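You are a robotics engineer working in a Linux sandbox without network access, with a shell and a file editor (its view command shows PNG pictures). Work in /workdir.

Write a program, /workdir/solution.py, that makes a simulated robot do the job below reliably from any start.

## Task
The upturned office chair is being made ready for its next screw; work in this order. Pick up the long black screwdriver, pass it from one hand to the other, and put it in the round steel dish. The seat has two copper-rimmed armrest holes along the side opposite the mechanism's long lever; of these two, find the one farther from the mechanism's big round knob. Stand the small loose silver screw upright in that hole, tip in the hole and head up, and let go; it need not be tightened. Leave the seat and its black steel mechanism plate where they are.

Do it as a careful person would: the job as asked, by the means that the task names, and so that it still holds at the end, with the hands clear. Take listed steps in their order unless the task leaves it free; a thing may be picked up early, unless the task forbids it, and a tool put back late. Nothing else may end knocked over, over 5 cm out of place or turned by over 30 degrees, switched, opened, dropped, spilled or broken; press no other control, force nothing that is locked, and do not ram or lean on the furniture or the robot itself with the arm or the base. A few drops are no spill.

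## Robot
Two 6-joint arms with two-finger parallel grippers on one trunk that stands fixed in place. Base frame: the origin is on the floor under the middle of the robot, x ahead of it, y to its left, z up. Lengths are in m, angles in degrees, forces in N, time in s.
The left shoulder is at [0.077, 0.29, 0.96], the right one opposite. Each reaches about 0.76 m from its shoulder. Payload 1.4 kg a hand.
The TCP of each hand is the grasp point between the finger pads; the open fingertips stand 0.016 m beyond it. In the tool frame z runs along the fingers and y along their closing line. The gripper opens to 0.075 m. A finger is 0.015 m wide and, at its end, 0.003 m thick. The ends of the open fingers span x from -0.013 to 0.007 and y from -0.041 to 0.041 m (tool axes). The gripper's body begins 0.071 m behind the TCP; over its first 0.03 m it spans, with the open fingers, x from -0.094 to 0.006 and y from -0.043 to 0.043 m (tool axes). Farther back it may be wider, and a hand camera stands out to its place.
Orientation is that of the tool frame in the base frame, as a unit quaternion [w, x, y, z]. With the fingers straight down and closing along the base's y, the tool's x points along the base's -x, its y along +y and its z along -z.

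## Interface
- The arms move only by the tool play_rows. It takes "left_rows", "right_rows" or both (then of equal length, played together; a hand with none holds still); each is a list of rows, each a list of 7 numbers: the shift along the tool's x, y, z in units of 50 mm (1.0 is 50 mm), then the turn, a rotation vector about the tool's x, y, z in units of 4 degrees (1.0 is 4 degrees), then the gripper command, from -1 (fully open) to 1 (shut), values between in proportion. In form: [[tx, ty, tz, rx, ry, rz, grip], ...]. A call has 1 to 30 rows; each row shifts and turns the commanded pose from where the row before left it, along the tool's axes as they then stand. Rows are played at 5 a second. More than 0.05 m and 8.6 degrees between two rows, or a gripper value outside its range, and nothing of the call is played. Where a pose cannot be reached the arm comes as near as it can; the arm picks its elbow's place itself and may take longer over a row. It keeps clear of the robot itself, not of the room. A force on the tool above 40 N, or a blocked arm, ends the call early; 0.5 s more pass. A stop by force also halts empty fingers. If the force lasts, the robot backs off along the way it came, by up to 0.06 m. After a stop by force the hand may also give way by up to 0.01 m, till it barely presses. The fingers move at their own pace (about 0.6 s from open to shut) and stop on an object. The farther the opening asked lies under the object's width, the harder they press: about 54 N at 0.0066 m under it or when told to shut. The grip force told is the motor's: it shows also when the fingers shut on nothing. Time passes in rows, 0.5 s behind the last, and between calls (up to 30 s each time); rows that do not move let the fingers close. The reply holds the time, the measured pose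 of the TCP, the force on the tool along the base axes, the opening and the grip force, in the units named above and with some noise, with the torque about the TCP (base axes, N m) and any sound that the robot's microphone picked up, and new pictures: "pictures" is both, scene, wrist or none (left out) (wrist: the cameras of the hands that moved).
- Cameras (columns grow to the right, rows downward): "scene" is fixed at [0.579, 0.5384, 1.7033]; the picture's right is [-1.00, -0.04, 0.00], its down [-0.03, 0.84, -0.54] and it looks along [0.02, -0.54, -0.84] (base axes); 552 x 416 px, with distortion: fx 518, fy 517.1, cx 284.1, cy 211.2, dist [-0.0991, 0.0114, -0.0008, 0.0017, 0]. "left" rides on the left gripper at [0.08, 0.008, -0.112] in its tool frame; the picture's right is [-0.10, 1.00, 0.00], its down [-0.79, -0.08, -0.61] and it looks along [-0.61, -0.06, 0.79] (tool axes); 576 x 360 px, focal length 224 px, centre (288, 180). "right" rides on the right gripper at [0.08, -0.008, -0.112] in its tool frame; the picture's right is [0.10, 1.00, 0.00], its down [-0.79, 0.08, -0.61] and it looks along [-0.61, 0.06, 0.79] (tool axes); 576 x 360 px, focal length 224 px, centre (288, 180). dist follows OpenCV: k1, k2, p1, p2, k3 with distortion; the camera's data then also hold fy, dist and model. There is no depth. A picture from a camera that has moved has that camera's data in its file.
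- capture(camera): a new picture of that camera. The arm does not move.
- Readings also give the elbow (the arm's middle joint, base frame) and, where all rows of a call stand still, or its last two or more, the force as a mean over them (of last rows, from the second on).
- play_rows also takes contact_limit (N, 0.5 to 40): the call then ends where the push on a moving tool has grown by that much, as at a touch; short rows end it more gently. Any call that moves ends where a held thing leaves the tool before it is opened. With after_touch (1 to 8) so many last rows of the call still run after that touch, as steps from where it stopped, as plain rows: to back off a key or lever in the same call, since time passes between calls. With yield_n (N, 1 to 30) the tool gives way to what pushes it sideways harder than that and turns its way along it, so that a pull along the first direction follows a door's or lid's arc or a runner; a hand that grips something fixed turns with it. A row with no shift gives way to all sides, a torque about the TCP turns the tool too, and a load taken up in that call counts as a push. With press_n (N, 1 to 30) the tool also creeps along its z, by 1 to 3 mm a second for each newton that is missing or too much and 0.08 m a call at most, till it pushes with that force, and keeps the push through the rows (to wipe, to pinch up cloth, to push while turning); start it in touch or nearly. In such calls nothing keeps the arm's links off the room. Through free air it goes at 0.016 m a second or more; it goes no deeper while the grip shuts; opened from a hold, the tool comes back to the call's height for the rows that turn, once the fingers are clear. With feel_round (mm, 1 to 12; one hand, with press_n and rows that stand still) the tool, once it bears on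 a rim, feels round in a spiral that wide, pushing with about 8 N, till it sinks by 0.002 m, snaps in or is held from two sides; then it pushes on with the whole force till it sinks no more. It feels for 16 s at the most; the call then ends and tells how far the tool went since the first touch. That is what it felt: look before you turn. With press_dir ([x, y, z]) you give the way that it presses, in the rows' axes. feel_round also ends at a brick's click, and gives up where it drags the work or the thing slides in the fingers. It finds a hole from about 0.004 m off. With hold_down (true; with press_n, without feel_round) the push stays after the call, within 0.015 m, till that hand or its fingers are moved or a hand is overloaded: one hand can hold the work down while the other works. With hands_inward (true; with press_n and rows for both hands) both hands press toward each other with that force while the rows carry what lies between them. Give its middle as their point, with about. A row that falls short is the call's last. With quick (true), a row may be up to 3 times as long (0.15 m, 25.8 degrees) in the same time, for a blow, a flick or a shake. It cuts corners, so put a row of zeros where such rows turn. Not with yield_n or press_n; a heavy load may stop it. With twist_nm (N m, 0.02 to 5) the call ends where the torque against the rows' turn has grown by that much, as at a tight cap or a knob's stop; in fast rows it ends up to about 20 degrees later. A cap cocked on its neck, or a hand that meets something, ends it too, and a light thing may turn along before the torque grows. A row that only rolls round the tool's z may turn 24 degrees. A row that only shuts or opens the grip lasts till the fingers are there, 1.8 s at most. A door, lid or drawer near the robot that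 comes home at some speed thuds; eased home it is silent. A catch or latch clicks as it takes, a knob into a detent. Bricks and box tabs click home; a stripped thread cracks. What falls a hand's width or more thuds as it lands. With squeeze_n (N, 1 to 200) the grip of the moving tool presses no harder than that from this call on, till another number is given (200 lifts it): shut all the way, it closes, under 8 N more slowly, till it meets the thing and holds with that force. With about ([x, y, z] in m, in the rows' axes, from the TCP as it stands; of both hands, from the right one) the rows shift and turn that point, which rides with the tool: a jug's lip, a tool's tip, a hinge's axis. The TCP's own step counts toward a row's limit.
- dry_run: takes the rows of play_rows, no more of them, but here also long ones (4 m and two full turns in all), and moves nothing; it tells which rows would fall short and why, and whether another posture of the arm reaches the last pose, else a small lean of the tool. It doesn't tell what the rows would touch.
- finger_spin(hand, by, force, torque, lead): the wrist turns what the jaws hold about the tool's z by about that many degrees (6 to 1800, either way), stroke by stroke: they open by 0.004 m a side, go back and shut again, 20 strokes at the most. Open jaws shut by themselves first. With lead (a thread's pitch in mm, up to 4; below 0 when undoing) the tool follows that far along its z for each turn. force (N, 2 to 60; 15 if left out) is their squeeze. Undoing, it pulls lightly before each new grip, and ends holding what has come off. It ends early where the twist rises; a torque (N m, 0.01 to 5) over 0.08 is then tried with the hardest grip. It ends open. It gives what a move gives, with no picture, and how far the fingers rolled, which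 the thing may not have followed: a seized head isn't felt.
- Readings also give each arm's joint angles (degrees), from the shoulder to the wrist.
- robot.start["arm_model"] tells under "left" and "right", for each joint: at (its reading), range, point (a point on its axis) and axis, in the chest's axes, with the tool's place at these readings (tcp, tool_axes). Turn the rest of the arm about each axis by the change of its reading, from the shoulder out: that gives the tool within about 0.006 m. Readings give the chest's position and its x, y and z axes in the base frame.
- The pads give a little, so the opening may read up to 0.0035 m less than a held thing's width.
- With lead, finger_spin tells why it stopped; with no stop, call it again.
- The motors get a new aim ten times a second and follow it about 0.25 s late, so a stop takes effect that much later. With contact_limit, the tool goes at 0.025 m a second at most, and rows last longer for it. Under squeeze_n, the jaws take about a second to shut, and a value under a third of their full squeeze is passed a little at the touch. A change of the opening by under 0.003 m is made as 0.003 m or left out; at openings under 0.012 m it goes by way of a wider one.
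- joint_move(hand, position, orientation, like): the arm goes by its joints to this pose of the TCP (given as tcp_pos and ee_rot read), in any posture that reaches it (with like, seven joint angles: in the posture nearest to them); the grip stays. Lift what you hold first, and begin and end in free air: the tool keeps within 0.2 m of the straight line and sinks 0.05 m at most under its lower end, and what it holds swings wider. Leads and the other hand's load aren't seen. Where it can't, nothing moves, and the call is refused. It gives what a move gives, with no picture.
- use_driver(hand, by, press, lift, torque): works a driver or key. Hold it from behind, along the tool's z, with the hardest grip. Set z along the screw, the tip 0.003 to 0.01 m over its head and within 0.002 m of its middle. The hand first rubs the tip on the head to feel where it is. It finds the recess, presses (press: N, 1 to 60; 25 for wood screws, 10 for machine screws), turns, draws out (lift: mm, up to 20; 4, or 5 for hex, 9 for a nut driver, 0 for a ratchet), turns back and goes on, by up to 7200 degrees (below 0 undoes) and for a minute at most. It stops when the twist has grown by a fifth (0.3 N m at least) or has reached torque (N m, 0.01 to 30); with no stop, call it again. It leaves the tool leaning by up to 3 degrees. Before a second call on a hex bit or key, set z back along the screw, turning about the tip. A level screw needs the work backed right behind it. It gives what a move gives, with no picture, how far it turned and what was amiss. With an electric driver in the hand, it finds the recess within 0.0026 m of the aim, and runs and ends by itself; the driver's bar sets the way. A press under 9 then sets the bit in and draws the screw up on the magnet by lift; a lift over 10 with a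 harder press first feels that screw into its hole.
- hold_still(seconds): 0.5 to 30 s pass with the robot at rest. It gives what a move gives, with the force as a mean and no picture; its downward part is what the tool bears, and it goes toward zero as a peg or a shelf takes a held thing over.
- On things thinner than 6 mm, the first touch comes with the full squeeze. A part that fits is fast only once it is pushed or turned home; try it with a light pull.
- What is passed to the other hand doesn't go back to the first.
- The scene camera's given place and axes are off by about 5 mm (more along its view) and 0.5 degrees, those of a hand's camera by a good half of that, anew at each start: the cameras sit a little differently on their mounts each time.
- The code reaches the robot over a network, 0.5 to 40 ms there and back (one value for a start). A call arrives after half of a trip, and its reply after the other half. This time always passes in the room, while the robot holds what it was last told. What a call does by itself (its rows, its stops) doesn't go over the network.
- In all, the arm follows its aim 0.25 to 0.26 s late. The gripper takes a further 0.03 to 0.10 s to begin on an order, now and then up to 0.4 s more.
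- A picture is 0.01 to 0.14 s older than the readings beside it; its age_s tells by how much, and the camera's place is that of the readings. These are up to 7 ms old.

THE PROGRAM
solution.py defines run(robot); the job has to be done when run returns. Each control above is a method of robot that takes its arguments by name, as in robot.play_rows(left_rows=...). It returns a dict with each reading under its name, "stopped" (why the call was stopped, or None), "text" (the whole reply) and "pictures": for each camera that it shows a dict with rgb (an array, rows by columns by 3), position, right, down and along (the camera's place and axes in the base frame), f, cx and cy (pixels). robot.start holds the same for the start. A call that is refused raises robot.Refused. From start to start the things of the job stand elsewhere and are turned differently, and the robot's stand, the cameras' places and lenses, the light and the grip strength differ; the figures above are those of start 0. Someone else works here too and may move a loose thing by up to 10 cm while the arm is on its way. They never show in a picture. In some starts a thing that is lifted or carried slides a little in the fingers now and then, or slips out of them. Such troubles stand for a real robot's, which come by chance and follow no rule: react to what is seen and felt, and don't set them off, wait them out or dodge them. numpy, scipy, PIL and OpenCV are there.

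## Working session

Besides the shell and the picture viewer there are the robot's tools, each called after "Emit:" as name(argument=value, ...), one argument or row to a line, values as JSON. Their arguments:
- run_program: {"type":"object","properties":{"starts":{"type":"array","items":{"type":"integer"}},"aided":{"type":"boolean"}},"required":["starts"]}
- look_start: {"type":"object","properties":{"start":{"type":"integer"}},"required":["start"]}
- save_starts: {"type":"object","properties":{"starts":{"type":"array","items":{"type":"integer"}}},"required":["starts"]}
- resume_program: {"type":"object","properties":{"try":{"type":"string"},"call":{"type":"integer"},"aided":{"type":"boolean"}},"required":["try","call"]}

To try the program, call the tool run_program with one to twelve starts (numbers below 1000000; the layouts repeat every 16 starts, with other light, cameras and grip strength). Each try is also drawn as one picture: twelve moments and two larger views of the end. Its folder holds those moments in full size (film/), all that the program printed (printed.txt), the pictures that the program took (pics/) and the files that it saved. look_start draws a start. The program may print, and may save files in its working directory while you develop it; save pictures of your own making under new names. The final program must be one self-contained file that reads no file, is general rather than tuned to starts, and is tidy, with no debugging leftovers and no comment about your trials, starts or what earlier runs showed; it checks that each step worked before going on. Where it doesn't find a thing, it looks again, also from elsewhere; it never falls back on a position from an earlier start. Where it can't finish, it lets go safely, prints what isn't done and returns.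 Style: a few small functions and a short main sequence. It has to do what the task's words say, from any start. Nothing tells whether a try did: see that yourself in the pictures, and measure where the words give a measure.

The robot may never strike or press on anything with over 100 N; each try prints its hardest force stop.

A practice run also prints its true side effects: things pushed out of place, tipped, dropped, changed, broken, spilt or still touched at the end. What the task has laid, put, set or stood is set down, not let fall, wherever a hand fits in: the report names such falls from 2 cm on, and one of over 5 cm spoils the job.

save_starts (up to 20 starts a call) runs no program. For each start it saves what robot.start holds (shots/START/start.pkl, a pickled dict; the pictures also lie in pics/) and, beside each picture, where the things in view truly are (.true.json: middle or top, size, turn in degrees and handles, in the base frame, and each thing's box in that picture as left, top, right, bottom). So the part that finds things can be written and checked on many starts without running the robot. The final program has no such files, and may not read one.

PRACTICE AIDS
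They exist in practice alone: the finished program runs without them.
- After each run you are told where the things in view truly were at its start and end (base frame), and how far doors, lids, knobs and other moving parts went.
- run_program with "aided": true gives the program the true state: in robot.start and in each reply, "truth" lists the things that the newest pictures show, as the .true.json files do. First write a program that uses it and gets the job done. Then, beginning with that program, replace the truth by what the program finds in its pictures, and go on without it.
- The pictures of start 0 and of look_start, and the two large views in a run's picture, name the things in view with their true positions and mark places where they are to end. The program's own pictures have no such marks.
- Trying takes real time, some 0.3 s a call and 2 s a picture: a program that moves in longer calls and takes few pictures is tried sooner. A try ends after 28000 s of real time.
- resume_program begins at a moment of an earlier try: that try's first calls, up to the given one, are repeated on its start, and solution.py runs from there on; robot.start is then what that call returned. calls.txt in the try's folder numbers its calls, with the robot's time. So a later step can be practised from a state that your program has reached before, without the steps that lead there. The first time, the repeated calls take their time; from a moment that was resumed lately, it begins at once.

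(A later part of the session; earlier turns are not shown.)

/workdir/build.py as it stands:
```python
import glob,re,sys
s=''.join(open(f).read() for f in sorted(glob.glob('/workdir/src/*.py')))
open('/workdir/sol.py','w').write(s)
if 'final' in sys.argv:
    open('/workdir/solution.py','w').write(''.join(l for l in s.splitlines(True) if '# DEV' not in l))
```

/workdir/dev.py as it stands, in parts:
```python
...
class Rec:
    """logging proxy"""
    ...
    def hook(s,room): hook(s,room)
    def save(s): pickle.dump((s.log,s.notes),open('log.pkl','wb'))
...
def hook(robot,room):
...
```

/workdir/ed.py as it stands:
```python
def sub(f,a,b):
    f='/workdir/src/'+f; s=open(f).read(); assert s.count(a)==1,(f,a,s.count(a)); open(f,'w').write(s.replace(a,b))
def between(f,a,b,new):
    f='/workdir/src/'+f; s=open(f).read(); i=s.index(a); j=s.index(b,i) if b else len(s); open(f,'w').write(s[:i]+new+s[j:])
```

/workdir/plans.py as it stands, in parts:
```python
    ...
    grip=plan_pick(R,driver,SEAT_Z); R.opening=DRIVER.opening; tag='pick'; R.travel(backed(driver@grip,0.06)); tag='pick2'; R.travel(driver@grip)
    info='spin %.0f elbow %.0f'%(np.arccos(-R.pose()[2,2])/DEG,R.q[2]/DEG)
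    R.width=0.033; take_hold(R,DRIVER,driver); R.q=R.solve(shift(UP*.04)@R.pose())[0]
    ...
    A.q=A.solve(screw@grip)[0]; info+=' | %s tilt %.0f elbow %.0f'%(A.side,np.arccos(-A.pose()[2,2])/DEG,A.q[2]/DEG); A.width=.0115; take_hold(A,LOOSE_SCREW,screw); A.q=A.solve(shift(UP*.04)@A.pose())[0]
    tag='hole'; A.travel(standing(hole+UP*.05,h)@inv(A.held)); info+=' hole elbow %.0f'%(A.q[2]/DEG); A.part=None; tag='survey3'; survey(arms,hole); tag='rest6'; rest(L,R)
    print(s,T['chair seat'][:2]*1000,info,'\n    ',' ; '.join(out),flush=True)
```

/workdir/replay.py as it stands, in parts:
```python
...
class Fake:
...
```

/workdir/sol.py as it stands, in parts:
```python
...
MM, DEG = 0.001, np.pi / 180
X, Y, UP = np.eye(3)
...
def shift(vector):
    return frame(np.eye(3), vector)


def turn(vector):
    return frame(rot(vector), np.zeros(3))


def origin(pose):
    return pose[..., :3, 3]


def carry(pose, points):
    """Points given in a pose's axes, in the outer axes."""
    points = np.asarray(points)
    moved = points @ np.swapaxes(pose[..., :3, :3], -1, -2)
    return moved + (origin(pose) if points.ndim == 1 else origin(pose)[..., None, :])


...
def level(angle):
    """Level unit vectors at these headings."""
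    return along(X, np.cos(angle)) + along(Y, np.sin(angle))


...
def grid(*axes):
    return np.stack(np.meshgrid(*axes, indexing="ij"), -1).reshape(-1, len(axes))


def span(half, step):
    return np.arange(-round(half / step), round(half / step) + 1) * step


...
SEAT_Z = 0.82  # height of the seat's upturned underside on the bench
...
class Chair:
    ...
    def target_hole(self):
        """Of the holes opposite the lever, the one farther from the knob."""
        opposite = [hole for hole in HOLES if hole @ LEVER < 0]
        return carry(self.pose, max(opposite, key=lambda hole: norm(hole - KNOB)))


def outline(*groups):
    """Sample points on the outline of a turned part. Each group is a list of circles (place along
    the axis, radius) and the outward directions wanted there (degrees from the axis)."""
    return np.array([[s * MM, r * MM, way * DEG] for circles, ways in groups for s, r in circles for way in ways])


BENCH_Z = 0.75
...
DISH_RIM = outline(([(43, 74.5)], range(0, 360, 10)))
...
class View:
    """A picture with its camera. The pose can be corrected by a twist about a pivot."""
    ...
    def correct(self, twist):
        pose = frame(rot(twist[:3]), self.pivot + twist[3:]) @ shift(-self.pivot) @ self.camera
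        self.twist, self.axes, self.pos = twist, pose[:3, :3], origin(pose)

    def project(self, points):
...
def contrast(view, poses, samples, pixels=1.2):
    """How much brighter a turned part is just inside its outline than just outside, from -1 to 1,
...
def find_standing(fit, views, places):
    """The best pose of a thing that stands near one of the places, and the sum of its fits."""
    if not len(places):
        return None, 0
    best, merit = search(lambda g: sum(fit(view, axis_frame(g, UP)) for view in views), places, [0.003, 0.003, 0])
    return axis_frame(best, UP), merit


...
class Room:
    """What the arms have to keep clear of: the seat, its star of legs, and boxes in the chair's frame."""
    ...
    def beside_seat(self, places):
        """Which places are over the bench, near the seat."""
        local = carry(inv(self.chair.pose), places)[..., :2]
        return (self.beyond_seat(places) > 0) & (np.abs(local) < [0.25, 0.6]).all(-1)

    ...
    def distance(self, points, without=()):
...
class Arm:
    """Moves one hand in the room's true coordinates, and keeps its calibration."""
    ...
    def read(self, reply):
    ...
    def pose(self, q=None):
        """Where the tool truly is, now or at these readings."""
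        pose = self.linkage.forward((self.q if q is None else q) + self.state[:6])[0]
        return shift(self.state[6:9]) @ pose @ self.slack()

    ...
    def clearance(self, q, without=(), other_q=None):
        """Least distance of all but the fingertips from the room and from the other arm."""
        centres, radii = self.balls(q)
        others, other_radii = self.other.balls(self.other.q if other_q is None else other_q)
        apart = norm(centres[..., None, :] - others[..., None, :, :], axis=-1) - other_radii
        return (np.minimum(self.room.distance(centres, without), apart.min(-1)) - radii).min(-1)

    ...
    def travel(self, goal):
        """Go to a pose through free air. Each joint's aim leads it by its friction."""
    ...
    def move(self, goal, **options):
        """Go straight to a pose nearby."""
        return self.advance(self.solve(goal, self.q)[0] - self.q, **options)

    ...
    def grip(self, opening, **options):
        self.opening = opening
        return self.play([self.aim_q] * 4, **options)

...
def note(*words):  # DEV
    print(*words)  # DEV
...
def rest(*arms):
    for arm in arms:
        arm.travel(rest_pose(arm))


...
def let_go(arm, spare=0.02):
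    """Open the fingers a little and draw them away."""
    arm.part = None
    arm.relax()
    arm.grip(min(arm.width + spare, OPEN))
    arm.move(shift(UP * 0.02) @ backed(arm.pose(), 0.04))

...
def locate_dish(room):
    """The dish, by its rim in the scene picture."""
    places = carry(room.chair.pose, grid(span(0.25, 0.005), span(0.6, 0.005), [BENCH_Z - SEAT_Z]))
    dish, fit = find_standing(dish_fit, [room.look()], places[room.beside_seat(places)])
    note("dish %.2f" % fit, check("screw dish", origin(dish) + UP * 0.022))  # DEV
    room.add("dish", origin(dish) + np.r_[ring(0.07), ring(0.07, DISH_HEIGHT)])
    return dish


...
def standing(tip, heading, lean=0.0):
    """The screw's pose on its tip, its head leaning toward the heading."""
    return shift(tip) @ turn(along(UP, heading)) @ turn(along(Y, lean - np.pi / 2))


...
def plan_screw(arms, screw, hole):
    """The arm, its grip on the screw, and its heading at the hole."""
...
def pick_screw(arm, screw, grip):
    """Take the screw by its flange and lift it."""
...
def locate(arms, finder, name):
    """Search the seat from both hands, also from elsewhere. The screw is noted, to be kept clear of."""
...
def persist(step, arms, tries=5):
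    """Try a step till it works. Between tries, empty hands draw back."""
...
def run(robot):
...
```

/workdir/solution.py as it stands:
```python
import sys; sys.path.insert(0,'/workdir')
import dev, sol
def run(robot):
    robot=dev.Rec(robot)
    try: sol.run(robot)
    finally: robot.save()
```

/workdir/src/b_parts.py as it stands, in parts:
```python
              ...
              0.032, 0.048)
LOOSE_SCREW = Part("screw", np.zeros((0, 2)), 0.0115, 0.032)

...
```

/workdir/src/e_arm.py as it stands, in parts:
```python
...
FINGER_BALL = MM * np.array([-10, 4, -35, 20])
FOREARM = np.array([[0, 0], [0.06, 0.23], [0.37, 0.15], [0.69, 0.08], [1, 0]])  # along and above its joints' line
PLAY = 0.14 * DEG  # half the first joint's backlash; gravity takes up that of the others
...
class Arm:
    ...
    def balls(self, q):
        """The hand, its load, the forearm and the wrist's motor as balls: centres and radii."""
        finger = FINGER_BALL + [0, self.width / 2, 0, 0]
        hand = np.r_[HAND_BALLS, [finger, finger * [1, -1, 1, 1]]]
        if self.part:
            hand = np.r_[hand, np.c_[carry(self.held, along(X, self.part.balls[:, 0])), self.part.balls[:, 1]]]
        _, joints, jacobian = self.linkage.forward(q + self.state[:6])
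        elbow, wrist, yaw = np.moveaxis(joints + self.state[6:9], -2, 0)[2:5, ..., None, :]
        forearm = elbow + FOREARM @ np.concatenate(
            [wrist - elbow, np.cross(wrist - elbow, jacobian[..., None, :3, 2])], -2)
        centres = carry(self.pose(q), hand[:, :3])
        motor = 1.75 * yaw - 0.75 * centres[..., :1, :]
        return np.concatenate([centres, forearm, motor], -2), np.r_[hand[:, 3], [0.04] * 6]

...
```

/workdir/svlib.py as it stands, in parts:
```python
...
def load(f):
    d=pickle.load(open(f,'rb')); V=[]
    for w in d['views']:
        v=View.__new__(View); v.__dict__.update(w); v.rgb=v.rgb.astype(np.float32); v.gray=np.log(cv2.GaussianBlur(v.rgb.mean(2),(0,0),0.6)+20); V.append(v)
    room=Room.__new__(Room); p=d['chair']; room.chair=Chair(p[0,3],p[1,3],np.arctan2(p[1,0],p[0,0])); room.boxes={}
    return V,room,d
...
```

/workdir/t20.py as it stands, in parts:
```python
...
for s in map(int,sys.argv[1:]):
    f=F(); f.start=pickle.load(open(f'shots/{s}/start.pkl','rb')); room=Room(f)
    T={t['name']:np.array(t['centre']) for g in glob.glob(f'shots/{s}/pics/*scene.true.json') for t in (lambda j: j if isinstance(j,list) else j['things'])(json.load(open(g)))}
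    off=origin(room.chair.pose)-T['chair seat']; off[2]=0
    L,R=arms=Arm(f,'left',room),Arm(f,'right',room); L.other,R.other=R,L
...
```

```bash
cd /workdir; python3 - <<'E'
import pickle,numpy as np,cv2
log,_=pickle.load(open('runs/029_start134/log.pkl','rb'))
ims=[]
for i in (5,27,32):
    im=log[i][2]['pictures']['scene']['rgb'][0:260,270:500]
    im=(255*(im/255.)**0.7).astype(np.uint8)
    ims.append(cv2.resize(im,None,fx=2.2,fy=2.2,interpolation=cv2.INTER_CUBIC))
cv2.imwrite('viz/m.png',np.hstack(ims)[:,:,::-1])
for i in range(12,32):
    o=log[i][2]
    if 'right_ft_force' in o: print(i,o['right_ft_force'],o['right_joint angles'],o['right_elbow'],[t['name'] for t in o.get('truth') or [] if 'star' in t['name'] or 'castor' in t['name']])
E
```

```text
12 [5.4, -0.5, -0.4] [-19.1, -5.8, 0.0, 149.9, -33.2, 95.7, 1.4] [0.054, -0.2981, 1.2232] ['castor socket', 'star base']
13 [-11.1, -5.1, -1.1] [20.2, 45.0, 0.0, 69.4, 50.1, 133.4, 82.5] [0.2539, -0.229, 1.1471] ['star base', 'castor socket']
14 [0.1, 1.6, 2.1] [13.4, 53.6, 0.0, 54.1, 64.9, 136.7, 99.0] [0.2861, -0.2459, 1.117] ['star base']
15 [-0.7, 0.1, 1.9] [13.4, 53.6, 0.0, 54.1, 64.9, 136.7, 99.0] [0.2861, -0.2459, 1.117] ['star base']
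16 [-4.2, -0.8, 1.1] [9.2, 55.3, 0.0, 58.5, 55.9, 136.6, 93.6] [0.2939, -0.2622, 1.1102] ['star base']
17 [-6.0, -2.6, 0.0] [9.5, 55.5, 0.0, 56.6, 58.0, 136.6, 93.8] [0.2942, -0.2609, 1.11] ['star base']
18 [-1.6, -1.1, 0.8] [9.7, 55.5, 0.0, 56.7, 57.3, 136.5, 93.6] [0.2939, -0.2601, 1.11] ['star base']
19 [-2.6, -1.0, 0.4] [9.7, 55.5, 0.0, 56.7, 57.3, 136.5, 93.6] [0.2939, -0.2601, 1.11] ['star base']
20 [4.0, 2.1, 2.5] [7.1, 56.1, 0.0, 59.5, 50.2, 136.0, 89.7] [0.297, -0.27, 1.107] ['star base']
21 [-5.1, -1.3, -0.5] [7.3, 56.2, 0.0, 59.1, 51.5, 136.0, 89.7] [0.297, -0.27, 1.107] ['star base']
22 [-1.5, -0.9, 2.9] [7.2, 56.6, 0.0, 59.0, 50.8, 136.8, 89.7] [0.2981, -0.27, 1.1051] ['star base']
23 [-1.4, -0.4, 3.2] [7.2, 57.3, 0.0, 58.0, 51.4, 136.9, 89.7] [0.2999, -0.27, 1.103] ['star base']
24 [0.2, 0.7, 3.1] [7.2, 57.3, 0.0, 58.1, 51.4, 136.9, 89.7] [0.2999, -0.27, 1.103] ['star base']
25 [-1.4, -0.7, -0.1] [7.3, 57.2, 0.0, 58.1, 51.5, 137.1, 89.7] [0.3001, -0.2689, 1.103] ['star base']
26 [0.8, 0.4, -1.9] [7.3, 55.4, 0.0, 53.5, 58.7, 136.9, 89.7] [0.2951, -0.27, 1.1099] ['star base']
28 [2.3, 1.2, 0.7] [28.2, 44.9, 0.0, 102.0, -28.2, 87.4, 80.3] [0.2421, -0.202, 1.147] ['castor socket']
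29 [2.0, 1.3, 0.6] [2.8, 48.4, 0.0, 121.1, -69.4, 72.1, 88.7] [0.277, -0.2891, 1.1349] ['star base']
30 [-0.2, 0.3, -2.5] [2.9, 48.0, 0.0, 121.1, -71.5, 72.2, 89.2] [0.2761, -0.2891, 1.137] ['star base']
31 [0.3, 0.1, -3.6] [2.9, 48.0, 0.0, 121.1, -71.5, 72.2, 89.2] [0.2761, -0.2891, 1.137] ['star base', 'castor socket']
```

View /workdir/viz/m.png

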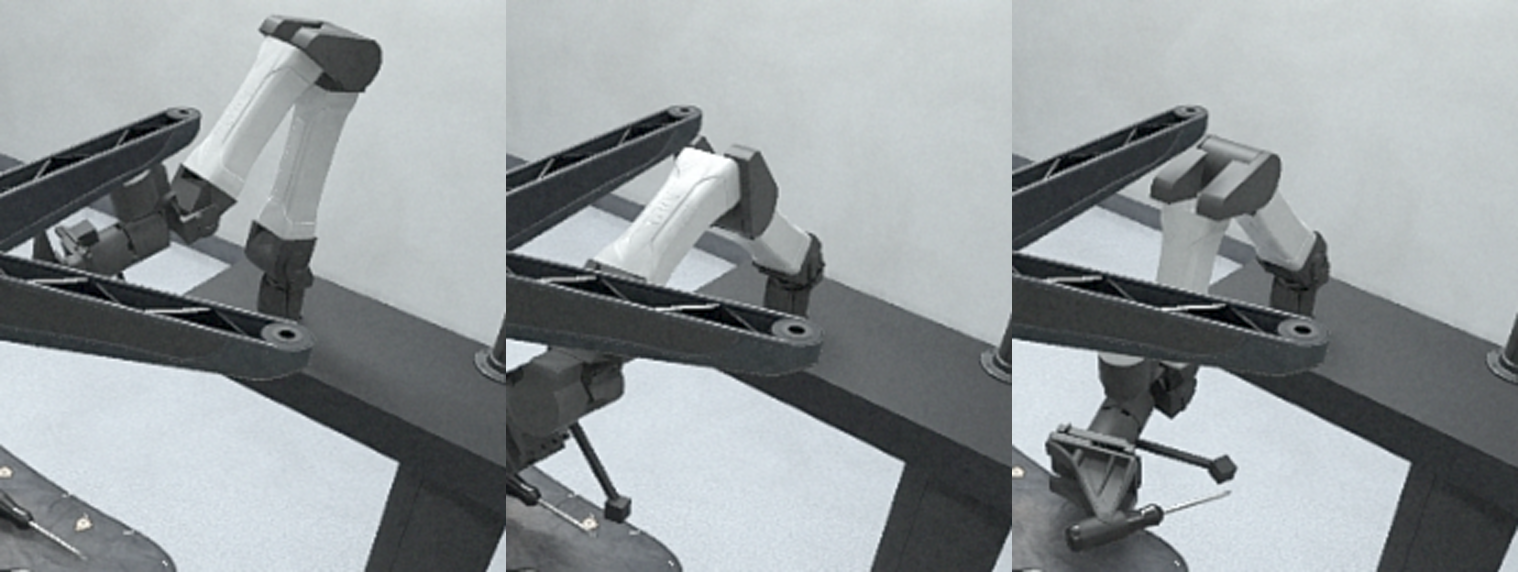

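```bash
cd /workdir; python3 - <<'E'
from ed import *
sub('e_arm.py',"FOREARM = np.array([[0, 0], [0.06, 0.23], [0.37, 0.15], [0.69, 0.08], [1, 0]])  # along and above its joints' line",
"FOREARM = np.array([[0, 0], *np.linspace([0.06, 0.23], [1, 0], 6)])  # balls along and above its joints' line\nFOREARM_RADII = MM * np.array([40, 50, 52, 46, 40, 40, 40])")
sub('e_arm.py',"np.r_[hand[:, 3], [0.04] * 6]","np.r_[hand[:, 3], FOREARM_RADII, 0.04]")
E
python3 build.py; sed -i "s/info='spin %.0f elbow %.0f'%(np.arccos(-R.pose()\[2,2\])\/DEG,R.q\[2\]\/DEG)/info='spin %.0f lean %.0f elbow %.0f'%(np.arcsin(R.pose()[2,1])\/DEG,np.arcsin(-grip[0,2])\/DEG,R.q[2]\/DEG)/" plans.py; (python3 plans.py 6 22 7 23 28 11 15 31 > p1.txt 2>&1 &) ; python3 plans.py 4 8 25 14 2 0 5 13 2>&1; sleep 15; cat p1.txt
```

```text
4 [ 743. -130.] spin 17 lean -35 elbow 56 take 12 | left tilt 48 elbow 98 hole elbow 80 
     l:rest star 1/291 arm 407 all -10/74 x1.1 ; l:take star 11/11 arm 60 all 3/3 x1.0
8 [ 743. -180.] spin 20 lean -35 elbow 55 take 12 | left tilt 60 elbow 53 hole elbow 89 
     
25 [ 743. -180.] spin 20 lean -35 elbow 54 take 12 | left tilt 48 elbow 73 hole elbow 65 
     
14 [ 743. -230.] spin 17 lean -35 elbow 49 take 12 | left tilt 50 elbow 88 hole elbow 54 
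     
2 [ 793. -280.] spin 25 lean 30 elbow 55 take 12 | right tilt 50 elbow 58 hole elbow 96 
     
0 [ 793. -180.] spin 30 lean 5 elbow 60 take 12 | left tilt 56 elbow 58 hole elbow 63 
     
5 [ 843. -230.] spin 35 lean 5 elbow 54 take 12 | left tilt 64 elbow 61 hole elbow 49 
     
13 [ 843. -130.] spin 37 lean 0 elbow 50 take 10 | right tilt 48 elbow 81 hole elbow 59 
     
6 [ 743. -330.] spin 25 lean -30 elbow 52 take 12 | right tilt 52 elbow 81 hole elbow 115 
     r:rest star -6/99 arm 89 all -16/69 x1.2
22 [ 743. -330.] spin 22 lean -30 elbow 47 take 12 | right tilt 54 elbow 86 hole elbow 121 
     r:rest star -6/91 arm 106 all -16/72 x1.2 ; r:rest3 star 12/91 arm 35 all 2/73 x1.2
7 [ 743. -280.] spin 17 lean -30 elbow 46 take 12 | right tilt 46 elbow 60 hole elbow 107 
     r:rest3 star 14/101 arm 34 all 3/75 x1.2 ; r:screw star 14/14 arm 187 all 4/4 x1.3 ; r:hole star 15/27 arm 215 all 5/16 x1.6
23 [ 743. -280.] spin 20 lean -30 elbow 51 take 12 | right tilt 46 elbow 59 hole elbow 106 
     r:hole star 17/27 arm 213 all 7/16 x1.6
28 [ 743. -280.] spin 17 lean -30 elbow 47 take 12 | right tilt 50 elbow 58 hole elbow 112 
     
11 [ 743. -230.] spin 17 lean -30 elbow 49 take 12 | left tilt 62 elbow 52 hole elbow 78 
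     
15 [ 793. -330.] spin 25 lean 30 elbow 59 take 12 | right tilt 52 elbow 42 hole elbow 100 
     r:rest star -10/136 arm 116 all -18/74 x1.2
31 [ 793. -330.] spin 22 lean 35 elbow 57 take 12 | right tilt 52 elbow 50 hole elbow 103 
     r:rest star -12/128 arm 89 all -20/71 x1.2
```

```bash
cd /workdir; grep -h "laid" runs/02[6-9]*/notes.txt | awk '{print $3}' | sort -n | tr '\n' ' '; echo; grep -h "\] dish" runs/02[6-9]*/notes.txt | awk '{print $3}' | sort -n | head -20| tr '\n' ' '; echo; grep -h "\] stands" runs/02[6-9]*/notes.txt | awk '{print $3"/"$5}' | sort -n | tr '\n' ' '; echo;  grep -h "\] driver" runs/02[6-9]*/notes.txt | awk '{print $3}' | sort -n | tr '\n' ' '; echo; grep -h "\] held" runs/02[6-9]*/notes.txt | awk '{print $3}' | sort -n | tr '\n' ' '; echo; cat > t22.py <<'E'
import sys,pickle,json,glob,numpy as np,sol
from sol import *
class F: pass
for s in map(int,sys.argv[1:]):
    f=F(); f.start=pickle.load(open(f'shots/{s}/start.pkl','rb')); room=Room(f)
    v=View(f.start['pictures']['scene'],origin(room.chair.pose)); v.correct(room.twist)
    places = carry(room.chair.pose, grid(span(0.25, 0.005), span(0.6, 0.005), [BENCH_Z - SEAT_Z])); places=places[room.beside_seat(places)]
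    d,fit=find_standing(dish_fit,[v],places)
    d2,f2=find_standing(dish_fit,[v],places[norm(places-origin(d),axis=1)>0.17])
    d3,f3=find_standing(dish_fit,[v],places[norm(places-origin(d),axis=1)>0.04])
    print(s,'%.2f %.2f %.2f'%(fit,f2,f3),end=' | ')
E
python3 t22.py 0 1 2 3 4 5 6 7 8 10 11 13 14 15
```

```text
0.63 0.66 0.66 0.69 0.69 0.70 0.71 0.71 0.71 0.71 0.72 0.72 0.73 0.73 0.73 0.74 0.74 0.74 0.75 0.75 0.75 0.76 0.76 0.77 0.78 0.79 0.79 0.81 0.82 
0.55 0.56 0.57 0.58 0.62 0.62 0.62 0.70 0.70 0.71 0.72 0.73 0.74 0.74 0.75 0.75 0.75 0.77 0.77 0.77 
0.58/0 0.66/0 0.68/0 0.80/0 0.82/1 0.83/0 0.84/0 0.87/0 0.89/0 0.94/0 0.97/0 0.99/0 1.00/0 1.01/0 1.03/0 1.03/0 1.04/0 1.08/0 2.51/2 2.62/1 2.63/4 2.71/0 2.72/1 2.81/nan 2.82/0 2.87/0 2.87/2 
0.56 0.58 0.70 0.73 0.73 0.75 0.83 0.84 0.93 0.95 0.98 1.00 1.01 1.02 1.05 1.09 1.12 1.14 1.18 1.21 1.22 1.95 1.98 2.00 2.09 2.10 2.15 2.18 2.30 2.31 2.33 2.50 
0.57 0.59 0.60 0.60 0.61 0.62 0.62 0.62 0.62 0.64 0.64 0.65 0.65 0.65 0.66 0.66 0.66 0.67 0.67 0.67 0.67 0.68 0.68 0.68 0.68 0.68 0.68 0.68 
0 0.83 0.64 0.64 | 1 0.84 0.63 0.63 | 2 0.89 0.63 0.63 | 3 0.89 0.76 0.76 | 4 0.89 0.71 0.71 | 5 0.84 0.63 0.63 | 6 0.85 0.82 0.82 | 7 0.89 0.73 0.73 | 8 0.90 0.58 0.59 | 10 0.84 0.62 0.62 | 11 0.87 0.60 0.60 | 13 0.86 0.67 0.67 | 14 0.82 0.74 0.74 | 15 0.92 0.75 0.75 | 
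```

```bash
cd /workdir; cat > t22.py <<'E'
import sys,pickle,json,glob,numpy as np,sol,cv2
from sol import *
class F: pass
ims=[];V=[]
S=[f'shots/{s}/start.pkl' for s in (0,1,3,4,6,7,14,15,19,22,23,30)]
for s in S:
    f=F(); f.start=pickle.load(open(s,'rb')); room=Room(f)
    v=View(f.start['pictures']['scene'],origin(room.chair.pose)); v.correct(room.twist)
    places = carry(room.chair.pose, grid(span(0.25, 0.005), span(0.6, 0.005), [BENCH_Z - SEAT_Z])); places=places[room.beside_seat(places)]
    d,fit=find_standing(dish_fit,[v],places)
    d2,f2=find_standing(dish_fit,[v],places[norm(places-origin(d),axis=1)>0.17])
    for p,ff in ((d,fit),(d2,f2)):
        c=v.project(origin(p)+UP*.04); im=cv2.resize(cv2.getRectSubPix(v.rgb.astype(np.uint8),(90,90),tuple(map(float,c))),(180,180),interpolation=cv2.INTER_CUBIC)
        cv2.putText(im,'%.2f %s'%(ff,carry(inv(room.chair.pose),origin(p))[:2].round(2)),(2,14),0,0.45,(255,255,0)); ims.append(im)
cv2.imwrite('viz/m.png',np.vstack([np.hstack(ims[i:i+8]) for i in range(0,len(ims),8)])[:,:,::-1])
E
python3 t22.py
```

```text
(no output)
```

View /workdir/viz/m.png

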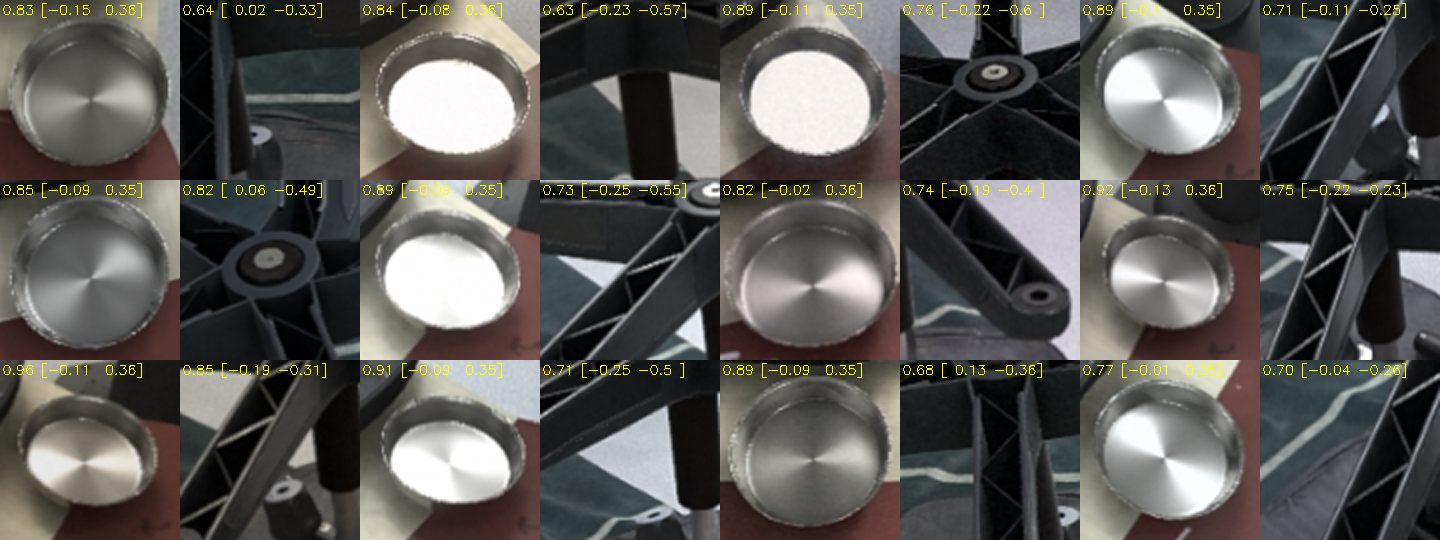

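```bash
cd /workdir; cat > t22.py <<'E'
import sys,pickle,json,glob,numpy as np,sol,cv2
from sol import *
class F: pass
FLOOR=outline(([(2,25),(2,45)],range(0,360,20)))
def fit2(view,poses):
    return np.abs(contrast(view, poses, DISH_RIM)).mean(-1)-np.abs(contrast(view, poses, FLOOR)).mean(-1)
R=[]
for d in sorted(glob.glob('runs/02[89]*')):
    log=pickle.load(open(d+'/log.pkl','rb'))[0]
    f=F(); f.start=log[0][2]; room=Room(f)
    calls=[int(l[1:l.index(']')]) for l in open(d+'/notes.txt') if '] dish' in l]
    out=[]
    for i in calls[1:3]:
        if 'scene' not in (log[i][2].get('pictures') or {}): continue
        v=View(log[i][2]['pictures']['scene'],origin(room.chair.pose)); v.correct(room.twist)
        places = carry(room.chair.pose, grid(span(0.25, 0.005), span(0.6, 0.005), [BENCH_Z - SEAT_Z])); places=places[room.beside_seat(places)]
        a,fit=find_standing(fit2,[v],places)
        b,f2=find_standing(fit2,[v],places[norm(places-origin(a),axis=1)>0.05])
        T={t['name']:np.array(t['centre']) for t in f.start['truth']}
        err=(origin(a)-origin(room.chair.pose)-T['screw dish']+T['chair seat'])[:2]*1000
        out.append('%.2f/%.2f %s'%(fit,f2,err.round().astype(int)))
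    print(d[-8:],*out,flush=True)
E
python3 t22.py
```

```text
start101 0.72/0.40 [ 1 -1] 0.73/0.40 [ 1 -3]
start105 0.83/0.47 [ 4 -2] 0.75/0.45 [ 4 -1]
start107 0.72/0.43 [-1  0] 0.68/0.43 [0 0]
start108 0.85/0.41 [ 3 -3] 0.58/0.42 [ 3 -3]
start109 0.73/0.47 [-2  0] 0.66/0.45 [-2  0]
start110
start111 0.77/0.51 [-3  0] 0.69/0.49 [-2  1]
start114 0.63/0.46 [1 0] 0.61/0.43 [1 0]
start115 0.66/0.47 [1 0] 0.58/0.47 [2 0]
start118 0.68/0.44 [2 0] 0.60/0.47 [2 2]
start122 0.67/0.48 [-1 -1] 0.70/0.43 [-2  0]
start128 0.83/0.44 [ 3 -1] 0.70/0.54 [ 3 -2]
start132 0.82/0.44 [ 0 -3] 0.50/0.47 [-5  0]
start133 0.86/0.46 [ 2 -3] 0.70/0.46 [ 0 -4]
start134 0.78/0.47 [ 4 -1] 0.59/0.47 [ 0 -1]
start137 0.92/0.42 [3 0] 0.77/0.43 [ 2 -2]
start139 0.73/0.33 [1 1] 0.69/0.36 [1 1]
start140 0.71/0.46 [ 8 -1] 0.60/0.48 [8 0]
start142 0.80/0.41 [ 7 -3] 0.71/0.43 [7 4]
start143 0.62/0.48 [3 1] 0.60/0.48 [5 3]
```

```bash
cd /workdir; python3 - <<'E'
s=open('t22.py').read()
s=s.replace("grid(span(0.25, 0.005), span(0.6, 0.005), [BENCH_Z - SEAT_Z])","grid(span(0.25, 0.005), 0.3+span(0.3, 0.005), [BENCH_Z - SEAT_Z])")
s=s.replace("-np.abs(contrast(view, poses, FLOOR)).mean(-1)","-0.5*np.abs(contrast(view, poses, FLOOR)).mean(-1)").replace("calls[1:3]","calls[2:3]")
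open('t22.py','w').write(s)
E
python3 t22.py
```

```text
start101 0.80/0.44 [ 1 -3]
start105 0.83/0.41 [ 4 -1]
start107 0.79/0.47 [0 0]
start108 0.71/0.42 [2 2]
start109 0.78/0.53 [1 2]
start110
start111 0.80/0.43 [-2  1]
start114 0.73/0.43 [1 0]
start115 0.65/0.40 [2 0]
start118 0.71/0.44 [2 2]
start122 0.77/0.43 [-2  1]
start128 0.79/0.61 [ 3 -2]
start132 0.67/0.47 [-1 -3]
start133 0.76/0.42 [ 2 -3]
start134 0.71/0.44 [6 0]
start137 0.85/0.46 [2 1]
start139 0.74/0.41 [1 1]
start140 0.76/0.57 [8 0]
start142 0.78/0.46 [7 4]
start143 0.76/0.45 [4 3]
```

```bash
cd /workdir; mkdir -p old29; sed -e 's/^FOREARM = .*/FOREARM = np.array([[0, 0], [0.06, 0.23], [0.37, 0.15], [0.69, 0.08], [1, 0]])/' -e 's/^FOREARM_RADII = .*/FOREARM_RADII = np.full(5,0.04)/' sol.py > old29/sol.py
cat > t23.py <<'E'
import sys; runs=sys.argv[1:]; sys.argv=sys.argv[:1]; sys.path.insert(0,'old29')
exec(open('replay.py').read())
from sol import *
np.set_printoptions(precision=2,suppress=True,linewidth=200)
FLOOR=outline(([(2,25),(2,45)],range(0,360,20)))
def fit2(view,poses):
    return np.abs(contrast(view, poses, DISH_RIM)).mean(-1)-0.5*np.abs(contrast(view, poses, FLOOR)).mean(-1)
rf=sol.refit
def refit2(fit,views,pose,about,spread):
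    r=rf(fit,views,pose,about,spread)
    if fit.__name__ in want and (fit.__name__!='driver_fit' or spread[:3]==[4,4,0] or spread[0]==6):
        rng=np.random.default_rng(1); o=[]; o2=[]
        for k in range(8):
            d=level(rng.uniform(0,7))*rng.uniform(0.03,0.1)
            o.append(rf(fit,views,shift(d)@pose,shift(d)@about,spread)[1])
            if fit.__name__=='dish_fit': o2.append(rf(fit2,views,shift(d)@pose,shift(d)@about,spread)[1])
        print(f.i,fit.__name__,'%.2f'%r[1],np.sort(o)[-3:],*(['%.2f'%rf(fit2,views,pose,about,spread)[1],np.sort(o2)[-3:]] if o2 else []),end=' | ')
    return r
want=['dish_fit','driver_fit','screw_fit']
sol.refit=refit2
for rn in runs:
    f=Fake(pickle.load(open(f'runs/{rn}/log.pkl','rb'))[0])
    try: sol.run(f); print('end')
    except Done as d: print('div',d)
E
(python3 t23.py 029_start13{2,3,4,7} > p1.txt 2>&1 &); python3 t23.py 029_start139 029_start14{0,2,3}; sleep 20; cat p1.txt
```

```text
15 driver_fit 0.79 [0.27 0.27 0.43] | 17 driver_fit 0.75 [0.24 0.26 0.39] | 49 dish_fit 0.56 [0.38 0.4  0.44] 0.42 [0.22 0.26 0.32] | 59 driver_fit 0.74 [0.28 0.42 0.68] | 68 screw_fit 0.88 [0.31 0.34 0.45] | end
14 driver_fit 0.81 [0.34 0.4  0.45] | 16 driver_fit 0.81 [0.23 0.25 0.41] | 46 dish_fit 0.77 [0.39 0.4  0.49] 0.64 [0.27 0.29 0.33] | 53 driver_fit 0.66 [0.38 0.58 0.65] | 63 screw_fit 0.99 [0.23 0.41 0.47] | end
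15 driver_fit 0.82 [0.25 0.28 0.44] | 17 driver_fit 0.72 [0.18 0.22 0.4 ] | 47 dish_fit 0.58 [0.35 0.39 0.46] 0.45 [0.22 0.27 0.28] | 56 driver_fit 0.71 [0.33 0.57 0.64] | 65 screw_fit 1.00 [0.2  0.22 0.59] | end
14 driver_fit 0.69 [0.27 0.28 0.49] | 17 driver_fit 0.65 [0.23 0.29 0.54] | 47 dish_fit 0.88 [0.38 0.38 0.41] 0.68 [0.23 0.23 0.27] | 56 driver_fit 0.73 [0.35 0.56 0.7 ] | 65 screw_fit 0.92 [0.25 0.26 0.38] | end
14 driver_fit 0.75 [0.23 0.24 0.38] | 16 driver_fit 0.73 [0.18 0.19 0.38] | 45 dish_fit 0.81 [0.39 0.41 0.51] 0.67 [0.24 0.24 0.38] | 53 driver_fit 0.71 [0.31 0.52 0.65] | 62 screw_fit 0.98 [0.19 0.23 0.33] | end
14 driver_fit 0.72 [0.24 0.26 0.42] | 16 driver_fit 0.66 [0.18 0.19 0.28] | 48 dish_fit 0.80 [0.35 0.36 0.37] 0.68 [0.26 0.26 0.56] | 55 driver_fit 0.76 [0.36 0.36 0.39] | 64 screw_fit 0.70 [0.43 0.43 0.43] | end
15 driver_fit 0.75 [0.28 0.29 0.43] | 19 driver_fit 0.67 [0.22 0.25 0.29] | 50 dish_fit 0.81 [0.41 0.42 0.51] 0.66 [0.27 0.32 0.39] | 58 driver_fit 0.71 [0.35 0.46 0.7 ] | 67 screw_fit 0.97 [0.35 0.44 0.44] | end
15 driver_fit 0.79 [0.21 0.22 0.41] | 20 driver_fit 0.73 [0.18 0.22 0.39] | 46 driver_fit 0.78 [0.27 0.28 0.45] | 48 driver_fit 0.81 [0.19 0.27 0.39] | 80 dish_fit 0.82 [0.42 0.42 0.48] 0.70 [0.32 0.32 0.33] | 90 driver_fit 0.70 [0.35 0.58 0.68] | 99 screw_fit 0.96 [0.26 0.26 0.37] | end
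```

```bash
cd /workdir; sed -i 's/calls\[2:3\]/calls[3:4]/' t22.py; python3 t22.py; python3 - <<'E'
import glob,re
A=[];B=[];C=[];D=[]
for f in glob.glob('/workdir/runs/02[6-9]*/notes.txt'):
    L=[l for l in open(f)]
    for i,l in enumerate(L):
        if 'pick spin' in l and i+2<len(L): A.append(L[i+1].split()[2]); B.append(L[i+2].split()[2])
        if 'right merit' in l and i+2<len(L): C.append(L[i+1].split()[2]); D.append(L[i+2].split()[2])
for x in A,B,C,D: print(*sorted(x))
E
```

```text
start101 0.77/0.52 [ 0 -2]
start105 0.76/0.46 [5 0]
start107 0.77/0.50 [-2  0]
start108 0.74/0.51 [ 3 -3]
start109 0.73/0.55 [0 1]
start110
start111 0.70/0.52 [-1  0]
start114 0.71/0.52 [2 0]
start115 0.65/0.49 [2 1]
start118 0.71/0.47 [2 2]
start122 0.62/0.45 [-1  0]
start128 0.74/0.56 [ 3 -2]
start132 0.75/0.47 [ 2 -1]
start133 0.75/0.48 [ 2 -3]
start134 0.74/0.54 [ 3 -2]
start137 0.82/0.46 [3 0]
start139 0.73/0.52 [4 1]
start140 0.72/0.52 [4 4]
start142 0.74/0.50 [7 4]
start143 0.73/0.45 [3 2]
0.65 0.66 0.67 0.69 0.69 0.69 0.69 0.70 0.70 0.70 0.70 0.71 0.71 0.72 0.73 0.73 0.73 0.73 0.73 0.74 0.75 0.75 0.75 0.75 0.76 0.78 0.78 0.79 0.79 0.80 0.81 0.82
0.57 0.59 0.60 0.61 0.61 0.61 0.62 0.63 0.63 0.63 0.64 0.64 0.64 0.64 0.64 0.65 0.65 0.65 0.65 0.66 0.66 0.67 0.67 0.67 0.67 0.68 0.72 0.73 0.73 0.75 0.81 0.81
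0.26 0.43 0.46 0.70 0.73 0.77 0.77 0.87 0.88 0.90 0.92 0.93 0.95 0.96 0.96 0.96 0.96 0.97 0.97 0.97 0.97 0.97 0.98 0.98 0.98 0.98 0.98 0.99 0.99 0.99 1.00 1.00 None the the the
-0.66 -0.69 0.39 0.46 0.46 0.63 0.73 0.74 0.77 0.82 0.84 0.87 0.88 0.88 0.90 0.90 0.91 0.92 0.92 0.93 0.93 0.93 0.94 0.94 0.95 0.95 0.96 0.96 0.96 0.98 0.98 0.99 0.99 the the the
```

```bash
cd /workdir; python3 - <<'E'
from ed import *
sub('b_parts.py',"MM * np.array([[3, 3], [16, 7]]), 0.0115","np.zeros((0, 2)), 0.0115")
between('f_look.py',"        stations, radii = arm.part","        if gap > 0.003","        gap = min(arm.clearance(arm.q), arm.room.distance(origin(arm.pose() @ arm.held)))\n")
s=open('plans.py').read()
s=s.replace(" h=plan_standing(A,hole,grip[None])[0];","").replace("tag='hole';","h=plan_standing(A,hole,inv(A.held)[None])[0]; tag='hole';")
open('plans.py','w').write(s)
E
python3 build.py; python3 plans.py 5 11 7; cat svlib.py | head -40; ls sv | tr '\n' ' '
```

```text
5 [ 843. -230.] spin 35 lean 5 elbow 54 take 12 | left tilt 64 elbow 61 hole elbow 49 
     
11 [ 743. -230.] spin 17 lean -30 elbow 49 take 12 | left tilt 62 elbow 52 hole elbow 78 
     
7 [ 743. -280.] spin 17 lean -30 elbow 46 take 12 | right tilt 46 elbow 60 hole elbow 107 
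     r:rest3 star 14/101 arm 34 all 3/75 x1.2 ; r:screw star 14/14 arm 187 all 4/4 x1.3 ; r:hole star 15/27 arm 215 all 5/16 x1.6
import pickle,glob,numpy as np,cv2,sol
from sol import *
np.set_printoptions(precision=2,suppress=True,linewidth=200)
def load(f):
    d=pickle.load(open(f,'rb')); V=[]
    for w in d['views']:
        v=View.__new__(View); v.__dict__.update(w); v.rgb=v.rgb.astype(np.float32); v.gray=np.log(cv2.GaussianBlur(v.rgb.mean(2),(0,0),0.6)+20); V.append(v)
    room=Room.__new__(Room); p=d['chair']; room.chair=Chair(p[0,3],p[1,3],np.arctan2(p[1,0],p[0,0])); room.boxes={}
    return V,room,d
def edges(view,pose,samples):
    s,radius,way=samples.T[...,None]; axis=pose[:3,0]; middle=origin(pose)+s*axis; sight=middle-view.pos
    side=unit(np.cross(axis,sight)); normal=np.cross(unit(sight),side)*np.cos(way)+side*np.sin(way)
    return view.project(middle+radius*unit(normal-(normal*axis).sum(-1,keepdims=True)*axis))
def tile(v,pose,S,label='',size=140,dots=True):
    e=edges(v,pose,S); h,w=v.gray.shape; ec=np.clip(e,0,[w,h]); c=(ec.min(0)+ec.max(0))/2; half=int(max(np.ptp(ec,axis=0).max()/2+6,12))
    k=size/(2*half+1); im=cv2.resize(cv2.getRectSubPix((255*(v.rgb/255)**0.8).astype(np.uint8),(2*half+1,)*2,tuple(map(float,c))),(size,size),interpolation=cv2.INTER_CUBIC)
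    if dots:
        for p in e: cv2.circle(im,tuple(np.int32(np.clip((p-c+half+.5)*k,-999,999))),1,(255,0,0),-1)
    if hasattr(v,'side'): im=im[::-1,::-1].copy()
    cv2.putText(im,label,(2,11),0,0.38,(255,255,0)); return im[:,:,::-1]
026_start0_010.pkl 026_start0_062.pkl 026_start0_104.pkl 026_start10_010.pkl 026_start10_035.pkl 026_start10_091.pkl 026_start10_195.pkl 027_start1_010.pkl 027_start1_059.pkl 027_start1_100.pkl 027_start2_010.pkl 027_start2_060.pkl 027_start2_106.pkl 027_start3_010.pkl 027_start3_062.pkl 027_start3_112.pkl 027_start4_010.pkl 027_start4_058.pkl 027_start4_098.pkl 027_start5_010.pkl 027_start5_062.pkl 027_start5_079.pkl 027_start5_094.pkl 027_start5_111.pkl 027_start5_186.pkl 027_start6_010.pkl 027_start6_062.pkl 027_start6_107.pkl 027_start7_010.pkl 027_start7_059.pkl 027_start7_103.pkl 027_start8_010.pkl 027_start8_065.pkl 027_start8_112.pkl 
```

```bash
cd /workdir; cat > lyingdriver.py <<'E'
import sys,shutil; sys.path.insert(0,'/workdir')
import dev, sol
from sol import *
PLACES=[[-.117,.197],[-.085,.211],[-.136,.2],[-.104,.195],[-.15,.06],[-.16,.15],[-.153,.17],[-.077,.163],[-.181,.17],[-.06,.196]]
def body(robot):
    room=Room(robot); robot.hook(room)
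    arms=left,right=Arm(robot,'left',room),Arm(robot,'right',room); left.other,right.other=right,left
    for s in get_ready,pass_driver,stow_driver: persist(s,arms)
    rng=np.random.default_rng(int(abs(robot.start['left_tcp_pos'][0])*1e4))
    def drop(*arms):
        screw=locate(arms,screw_in,'screw'); arm,grip=plan_screw(arms,screw,room.chair.target_hole()); pick_screw(arm,screw,grip)
        p=carry(room.chair.pose,[*PLACES[rng.integers(len(PLACES))],0.0]); h=plan_standing(arm,p,inv(arm.held)[None])[0]
        arm.travel(standing(p+UP*0.03,h)@inv(arm.held))
        arm.move(shift(p+UP*0.016)@turn(level(rng.uniform(0,7))*12*DEG)@standing(np.zeros(3),h)@inv(arm.held))
        let_go(arm); rest(arm)
    for cycle in range(4):
        sol.note('=== DROP',cycle); persist(drop,arms,3)
        sol.note('=== RECOVER',cycle); persist(stand_screw,arms,4)
    rest(*arms)
def run(robot):
    shutil.copy('/workdir/sol.py','sol.py')
    robot=dev.Rec(robot)
    try: body(robot)
    except Failed as e: print('gave up',e)
    finally: robot.save()
E
cp lyingdriver.py solution.py
```

```text
(no output)
```

Emit:
run_program(
  starts=[144,146,149],
  aided=true,
)

```text
start 144: the simulator could not run this start; take another

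start 146: the program ran to its end; ended at 384 s after 174 calls; force stops 0; side effects: none; picture: runs/030_start146/film.png
truly, at the start (base frame, m): black screwdriver middle [0.651, -0.23, 0.831], turned -84.0 degrees; screw dish middle [0.726, 0.078, 0.772], turned 82.0 degrees; loose screw middle [0.679, -0.084, 0.83], turned -67.0 degrees; chair seat middle [0.793, -0.28, 0.788], turned -90.0 degrees; chair mechanism middle [0.786, -0.269, 0.84], turned -90.0 degrees; castor socket middle [0.438, -0.216, 1.229], turned to -0.0 degrees (shut 0.0, open 360.0)
truly, at the end (base frame, m): black screwdriver middle [0.696, 0.087, 0.79], turned -19.0 degrees; screw dish middle [0.727, 0.078, 0.772], turned 82.0 degrees; loose screw middle [0.618, -0.101, 0.825], turned -20.0 degrees; chair seat middle [0.793, -0.28, 0.788], turned -90.0 degrees; chair mechanism middle [0.786, -0.269, 0.84], turned -90.0 degrees; leverless-side knob-end plate screw middle [0.711, -0.374, 0.824], turned 90.0 degrees; tilt tension knob middle [0.783, -0.347, 0.912], turned to 720.0 degrees (shut 0.0, open 1800.0); castor socket middle [0.438, -0.216, 1.229], turned to -0.0 degrees (shut 0.0, open 360.0); tilt housing middle [0.785, -0.288, 0.877], turned to -0.0 degrees (shut 0.0, open 12.0); leverless-side knobless-end plate screw middle [0.711, -0.164, 0.824], turned 90.0 degrees; cream curtain cloth middle [0.813, 0.45, 0.751], its own corners [[0.55, 0.65, 0.714], [0.544, 0.279, 0.744], [1.069, 0.29, 0.751], [1.093, 0.654, 0.75]], 99% lying open; gas lift middle [0.783, -0.261, 1.113], slid to 0.07 (shut 0.0, open 0.1); leatherette sheet middle [0.803, 0.274, 0.75], its own corners [[0.532, 0.45, 0.738], [0.579, 0.082, 0.751], [1.06, 0.092, 0.75], [1.08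, 0.47, 0.75]], 100% lying open
truly, parts that move: castor socket turns from 0 (shut) to 360 (open) degrees: -0 at the start, -0 to -0 on the way, -0 at the end; tilt tension knob turns from 0 (shut) to 1800 (open) degrees: 720 at the start, 720 to 720 on the way, 720 at the end; tilt housing turns from 0 (shut) to 12 (open) degrees: -0 at the start, -0 to -0 on the way, -0 at the end; gas lift slides from 0 (shut) to 100 (open) mm: 70 at the start, 70 to 70 on the way, 70 at the end; castor socket turns from 0 (shut) to 360 (open) degrees: -0 at the start, -0 to -0 on the way, -0 at the end; tilt lock slides from 0 (shut) to 12 (open) mm: 0 at the start, 0 to 0 on the way, 0 at the end; castor socket turns from 0 (shut) to 360 (open) degrees: -0 at the start, -0 to -0 on the way, -0 at the end; star base turns from 0 (shut) to 360 (open) degrees: 40 at the start, 40 to 40 on the way, 40 at the end
gave up the left hand cannot reach where it has to go

start 149: the program ran to its end; ended at 331 s after 177 calls; force stops 0; side effects: none; picture: runs/030_start149/film.png
truly, at the start (base frame, m): black screwdriver middle [0.701, -0.18, 0.831], turned -84.0 degrees; screw dish middle [0.752, 0.136, 0.772], turned 179.0 degrees; loose screw middle [0.707, -0.003, 0.83], turned -147.0 degrees; chair seat middle [0.843, -0.23, 0.788], turned -90.0 degrees; chair mechanism middle [0.836, -0.219, 0.84], turned -90.0 degrees; castor socket middle [0.488, -0.166, 1.229], turned to -0.0 degrees (shut 0.0, open 360.0)
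truly, at the end (base frame, m): black screwdriver middle [0.715, 0.142, 0.792], turned -15.0 degrees; screw dish middle [0.753, 0.135, 0.772], turned 179.0 degrees; loose screw middle [0.703, -0.038, 0.825], turned -58.0 degrees; chair seat middle [0.843, -0.23, 0.788], turned -90.0 degrees; chair mechanism middle [0.836, -0.219, 0.84], turned -90.0 degrees; leverless-side knobless-end plate screw middle [0.761, -0.114, 0.824], turned 90.0 degrees; tilt housing middle [0.835, -0.238, 0.877], turned to -0.0 degrees (shut 0.0, open 12.0); lever-side knobless-end plate screw middle [0.911, -0.114, 0.818], turned -91.0 degrees; gas lift middle [0.833, -0.211, 1.113], slid to 0.07 (shut 0.0, open 0.1); castor socket middle [0.488, -0.166, 1.229], turned to -0.0 degrees (shut 0.0, open 360.0); tilt lock middle [0.886, -0.212, 0.852], slid to 0.0 (shut 0.0, open 0.012); tilt tension knob middle [0.833, -0.297, 0.912], turned to 720.0 degrees (shut 0.0, open 1800.0); star base middle [0.833, -0.211, 1.191], turned to 40.0 degrees (shut 0.0, open 360.0); castor socket middle [0.77, 0.131, 1.229], turned to -0.0 degrees (shut 0.0, open 360.0); height lever middle [1.057, -0.238, 0.852], turned to -0.0 degrees (shut 0.0, open 7.0)
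truly, parts that move: castor socket turns from 0 (shut) to 360 (open) degrees: -0 at the start, -0 to -0 on the way, -0 at the end; castor socket turns from 0 (shut) to 360 (open) degrees: -0 at the start, -0 to -0 on the way, -0 at the end; castor socket turns from 0 (shut) to 360 (open) degrees: -0 at the start, -0 to -0 on the way, -0 at the end; tilt tension knob turns from 0 (shut) to 1800 (open) degrees: 720 at the start, 720 to 720 on the way, 720 at the end; tilt housing turns from 0 (shut) to 12 (open) degrees: -0 at the start, -0 to -0 on the way, -0 at the end; tilt lock slides from 0 (shut) to 12 (open) mm: 0 at the start, 0 to 0 on the way, 0 at the end; gas lift slides from 0 (shut) to 100 (open) mm: 70 at the start, 70 to 70 on the way, 70 at the end; castor socket turns from 0 (shut) to 360 (open) degrees: -0 at the start, -0 to -0 on the way, -0 at the end
gave up the left hand cannot reach where it has to go
```

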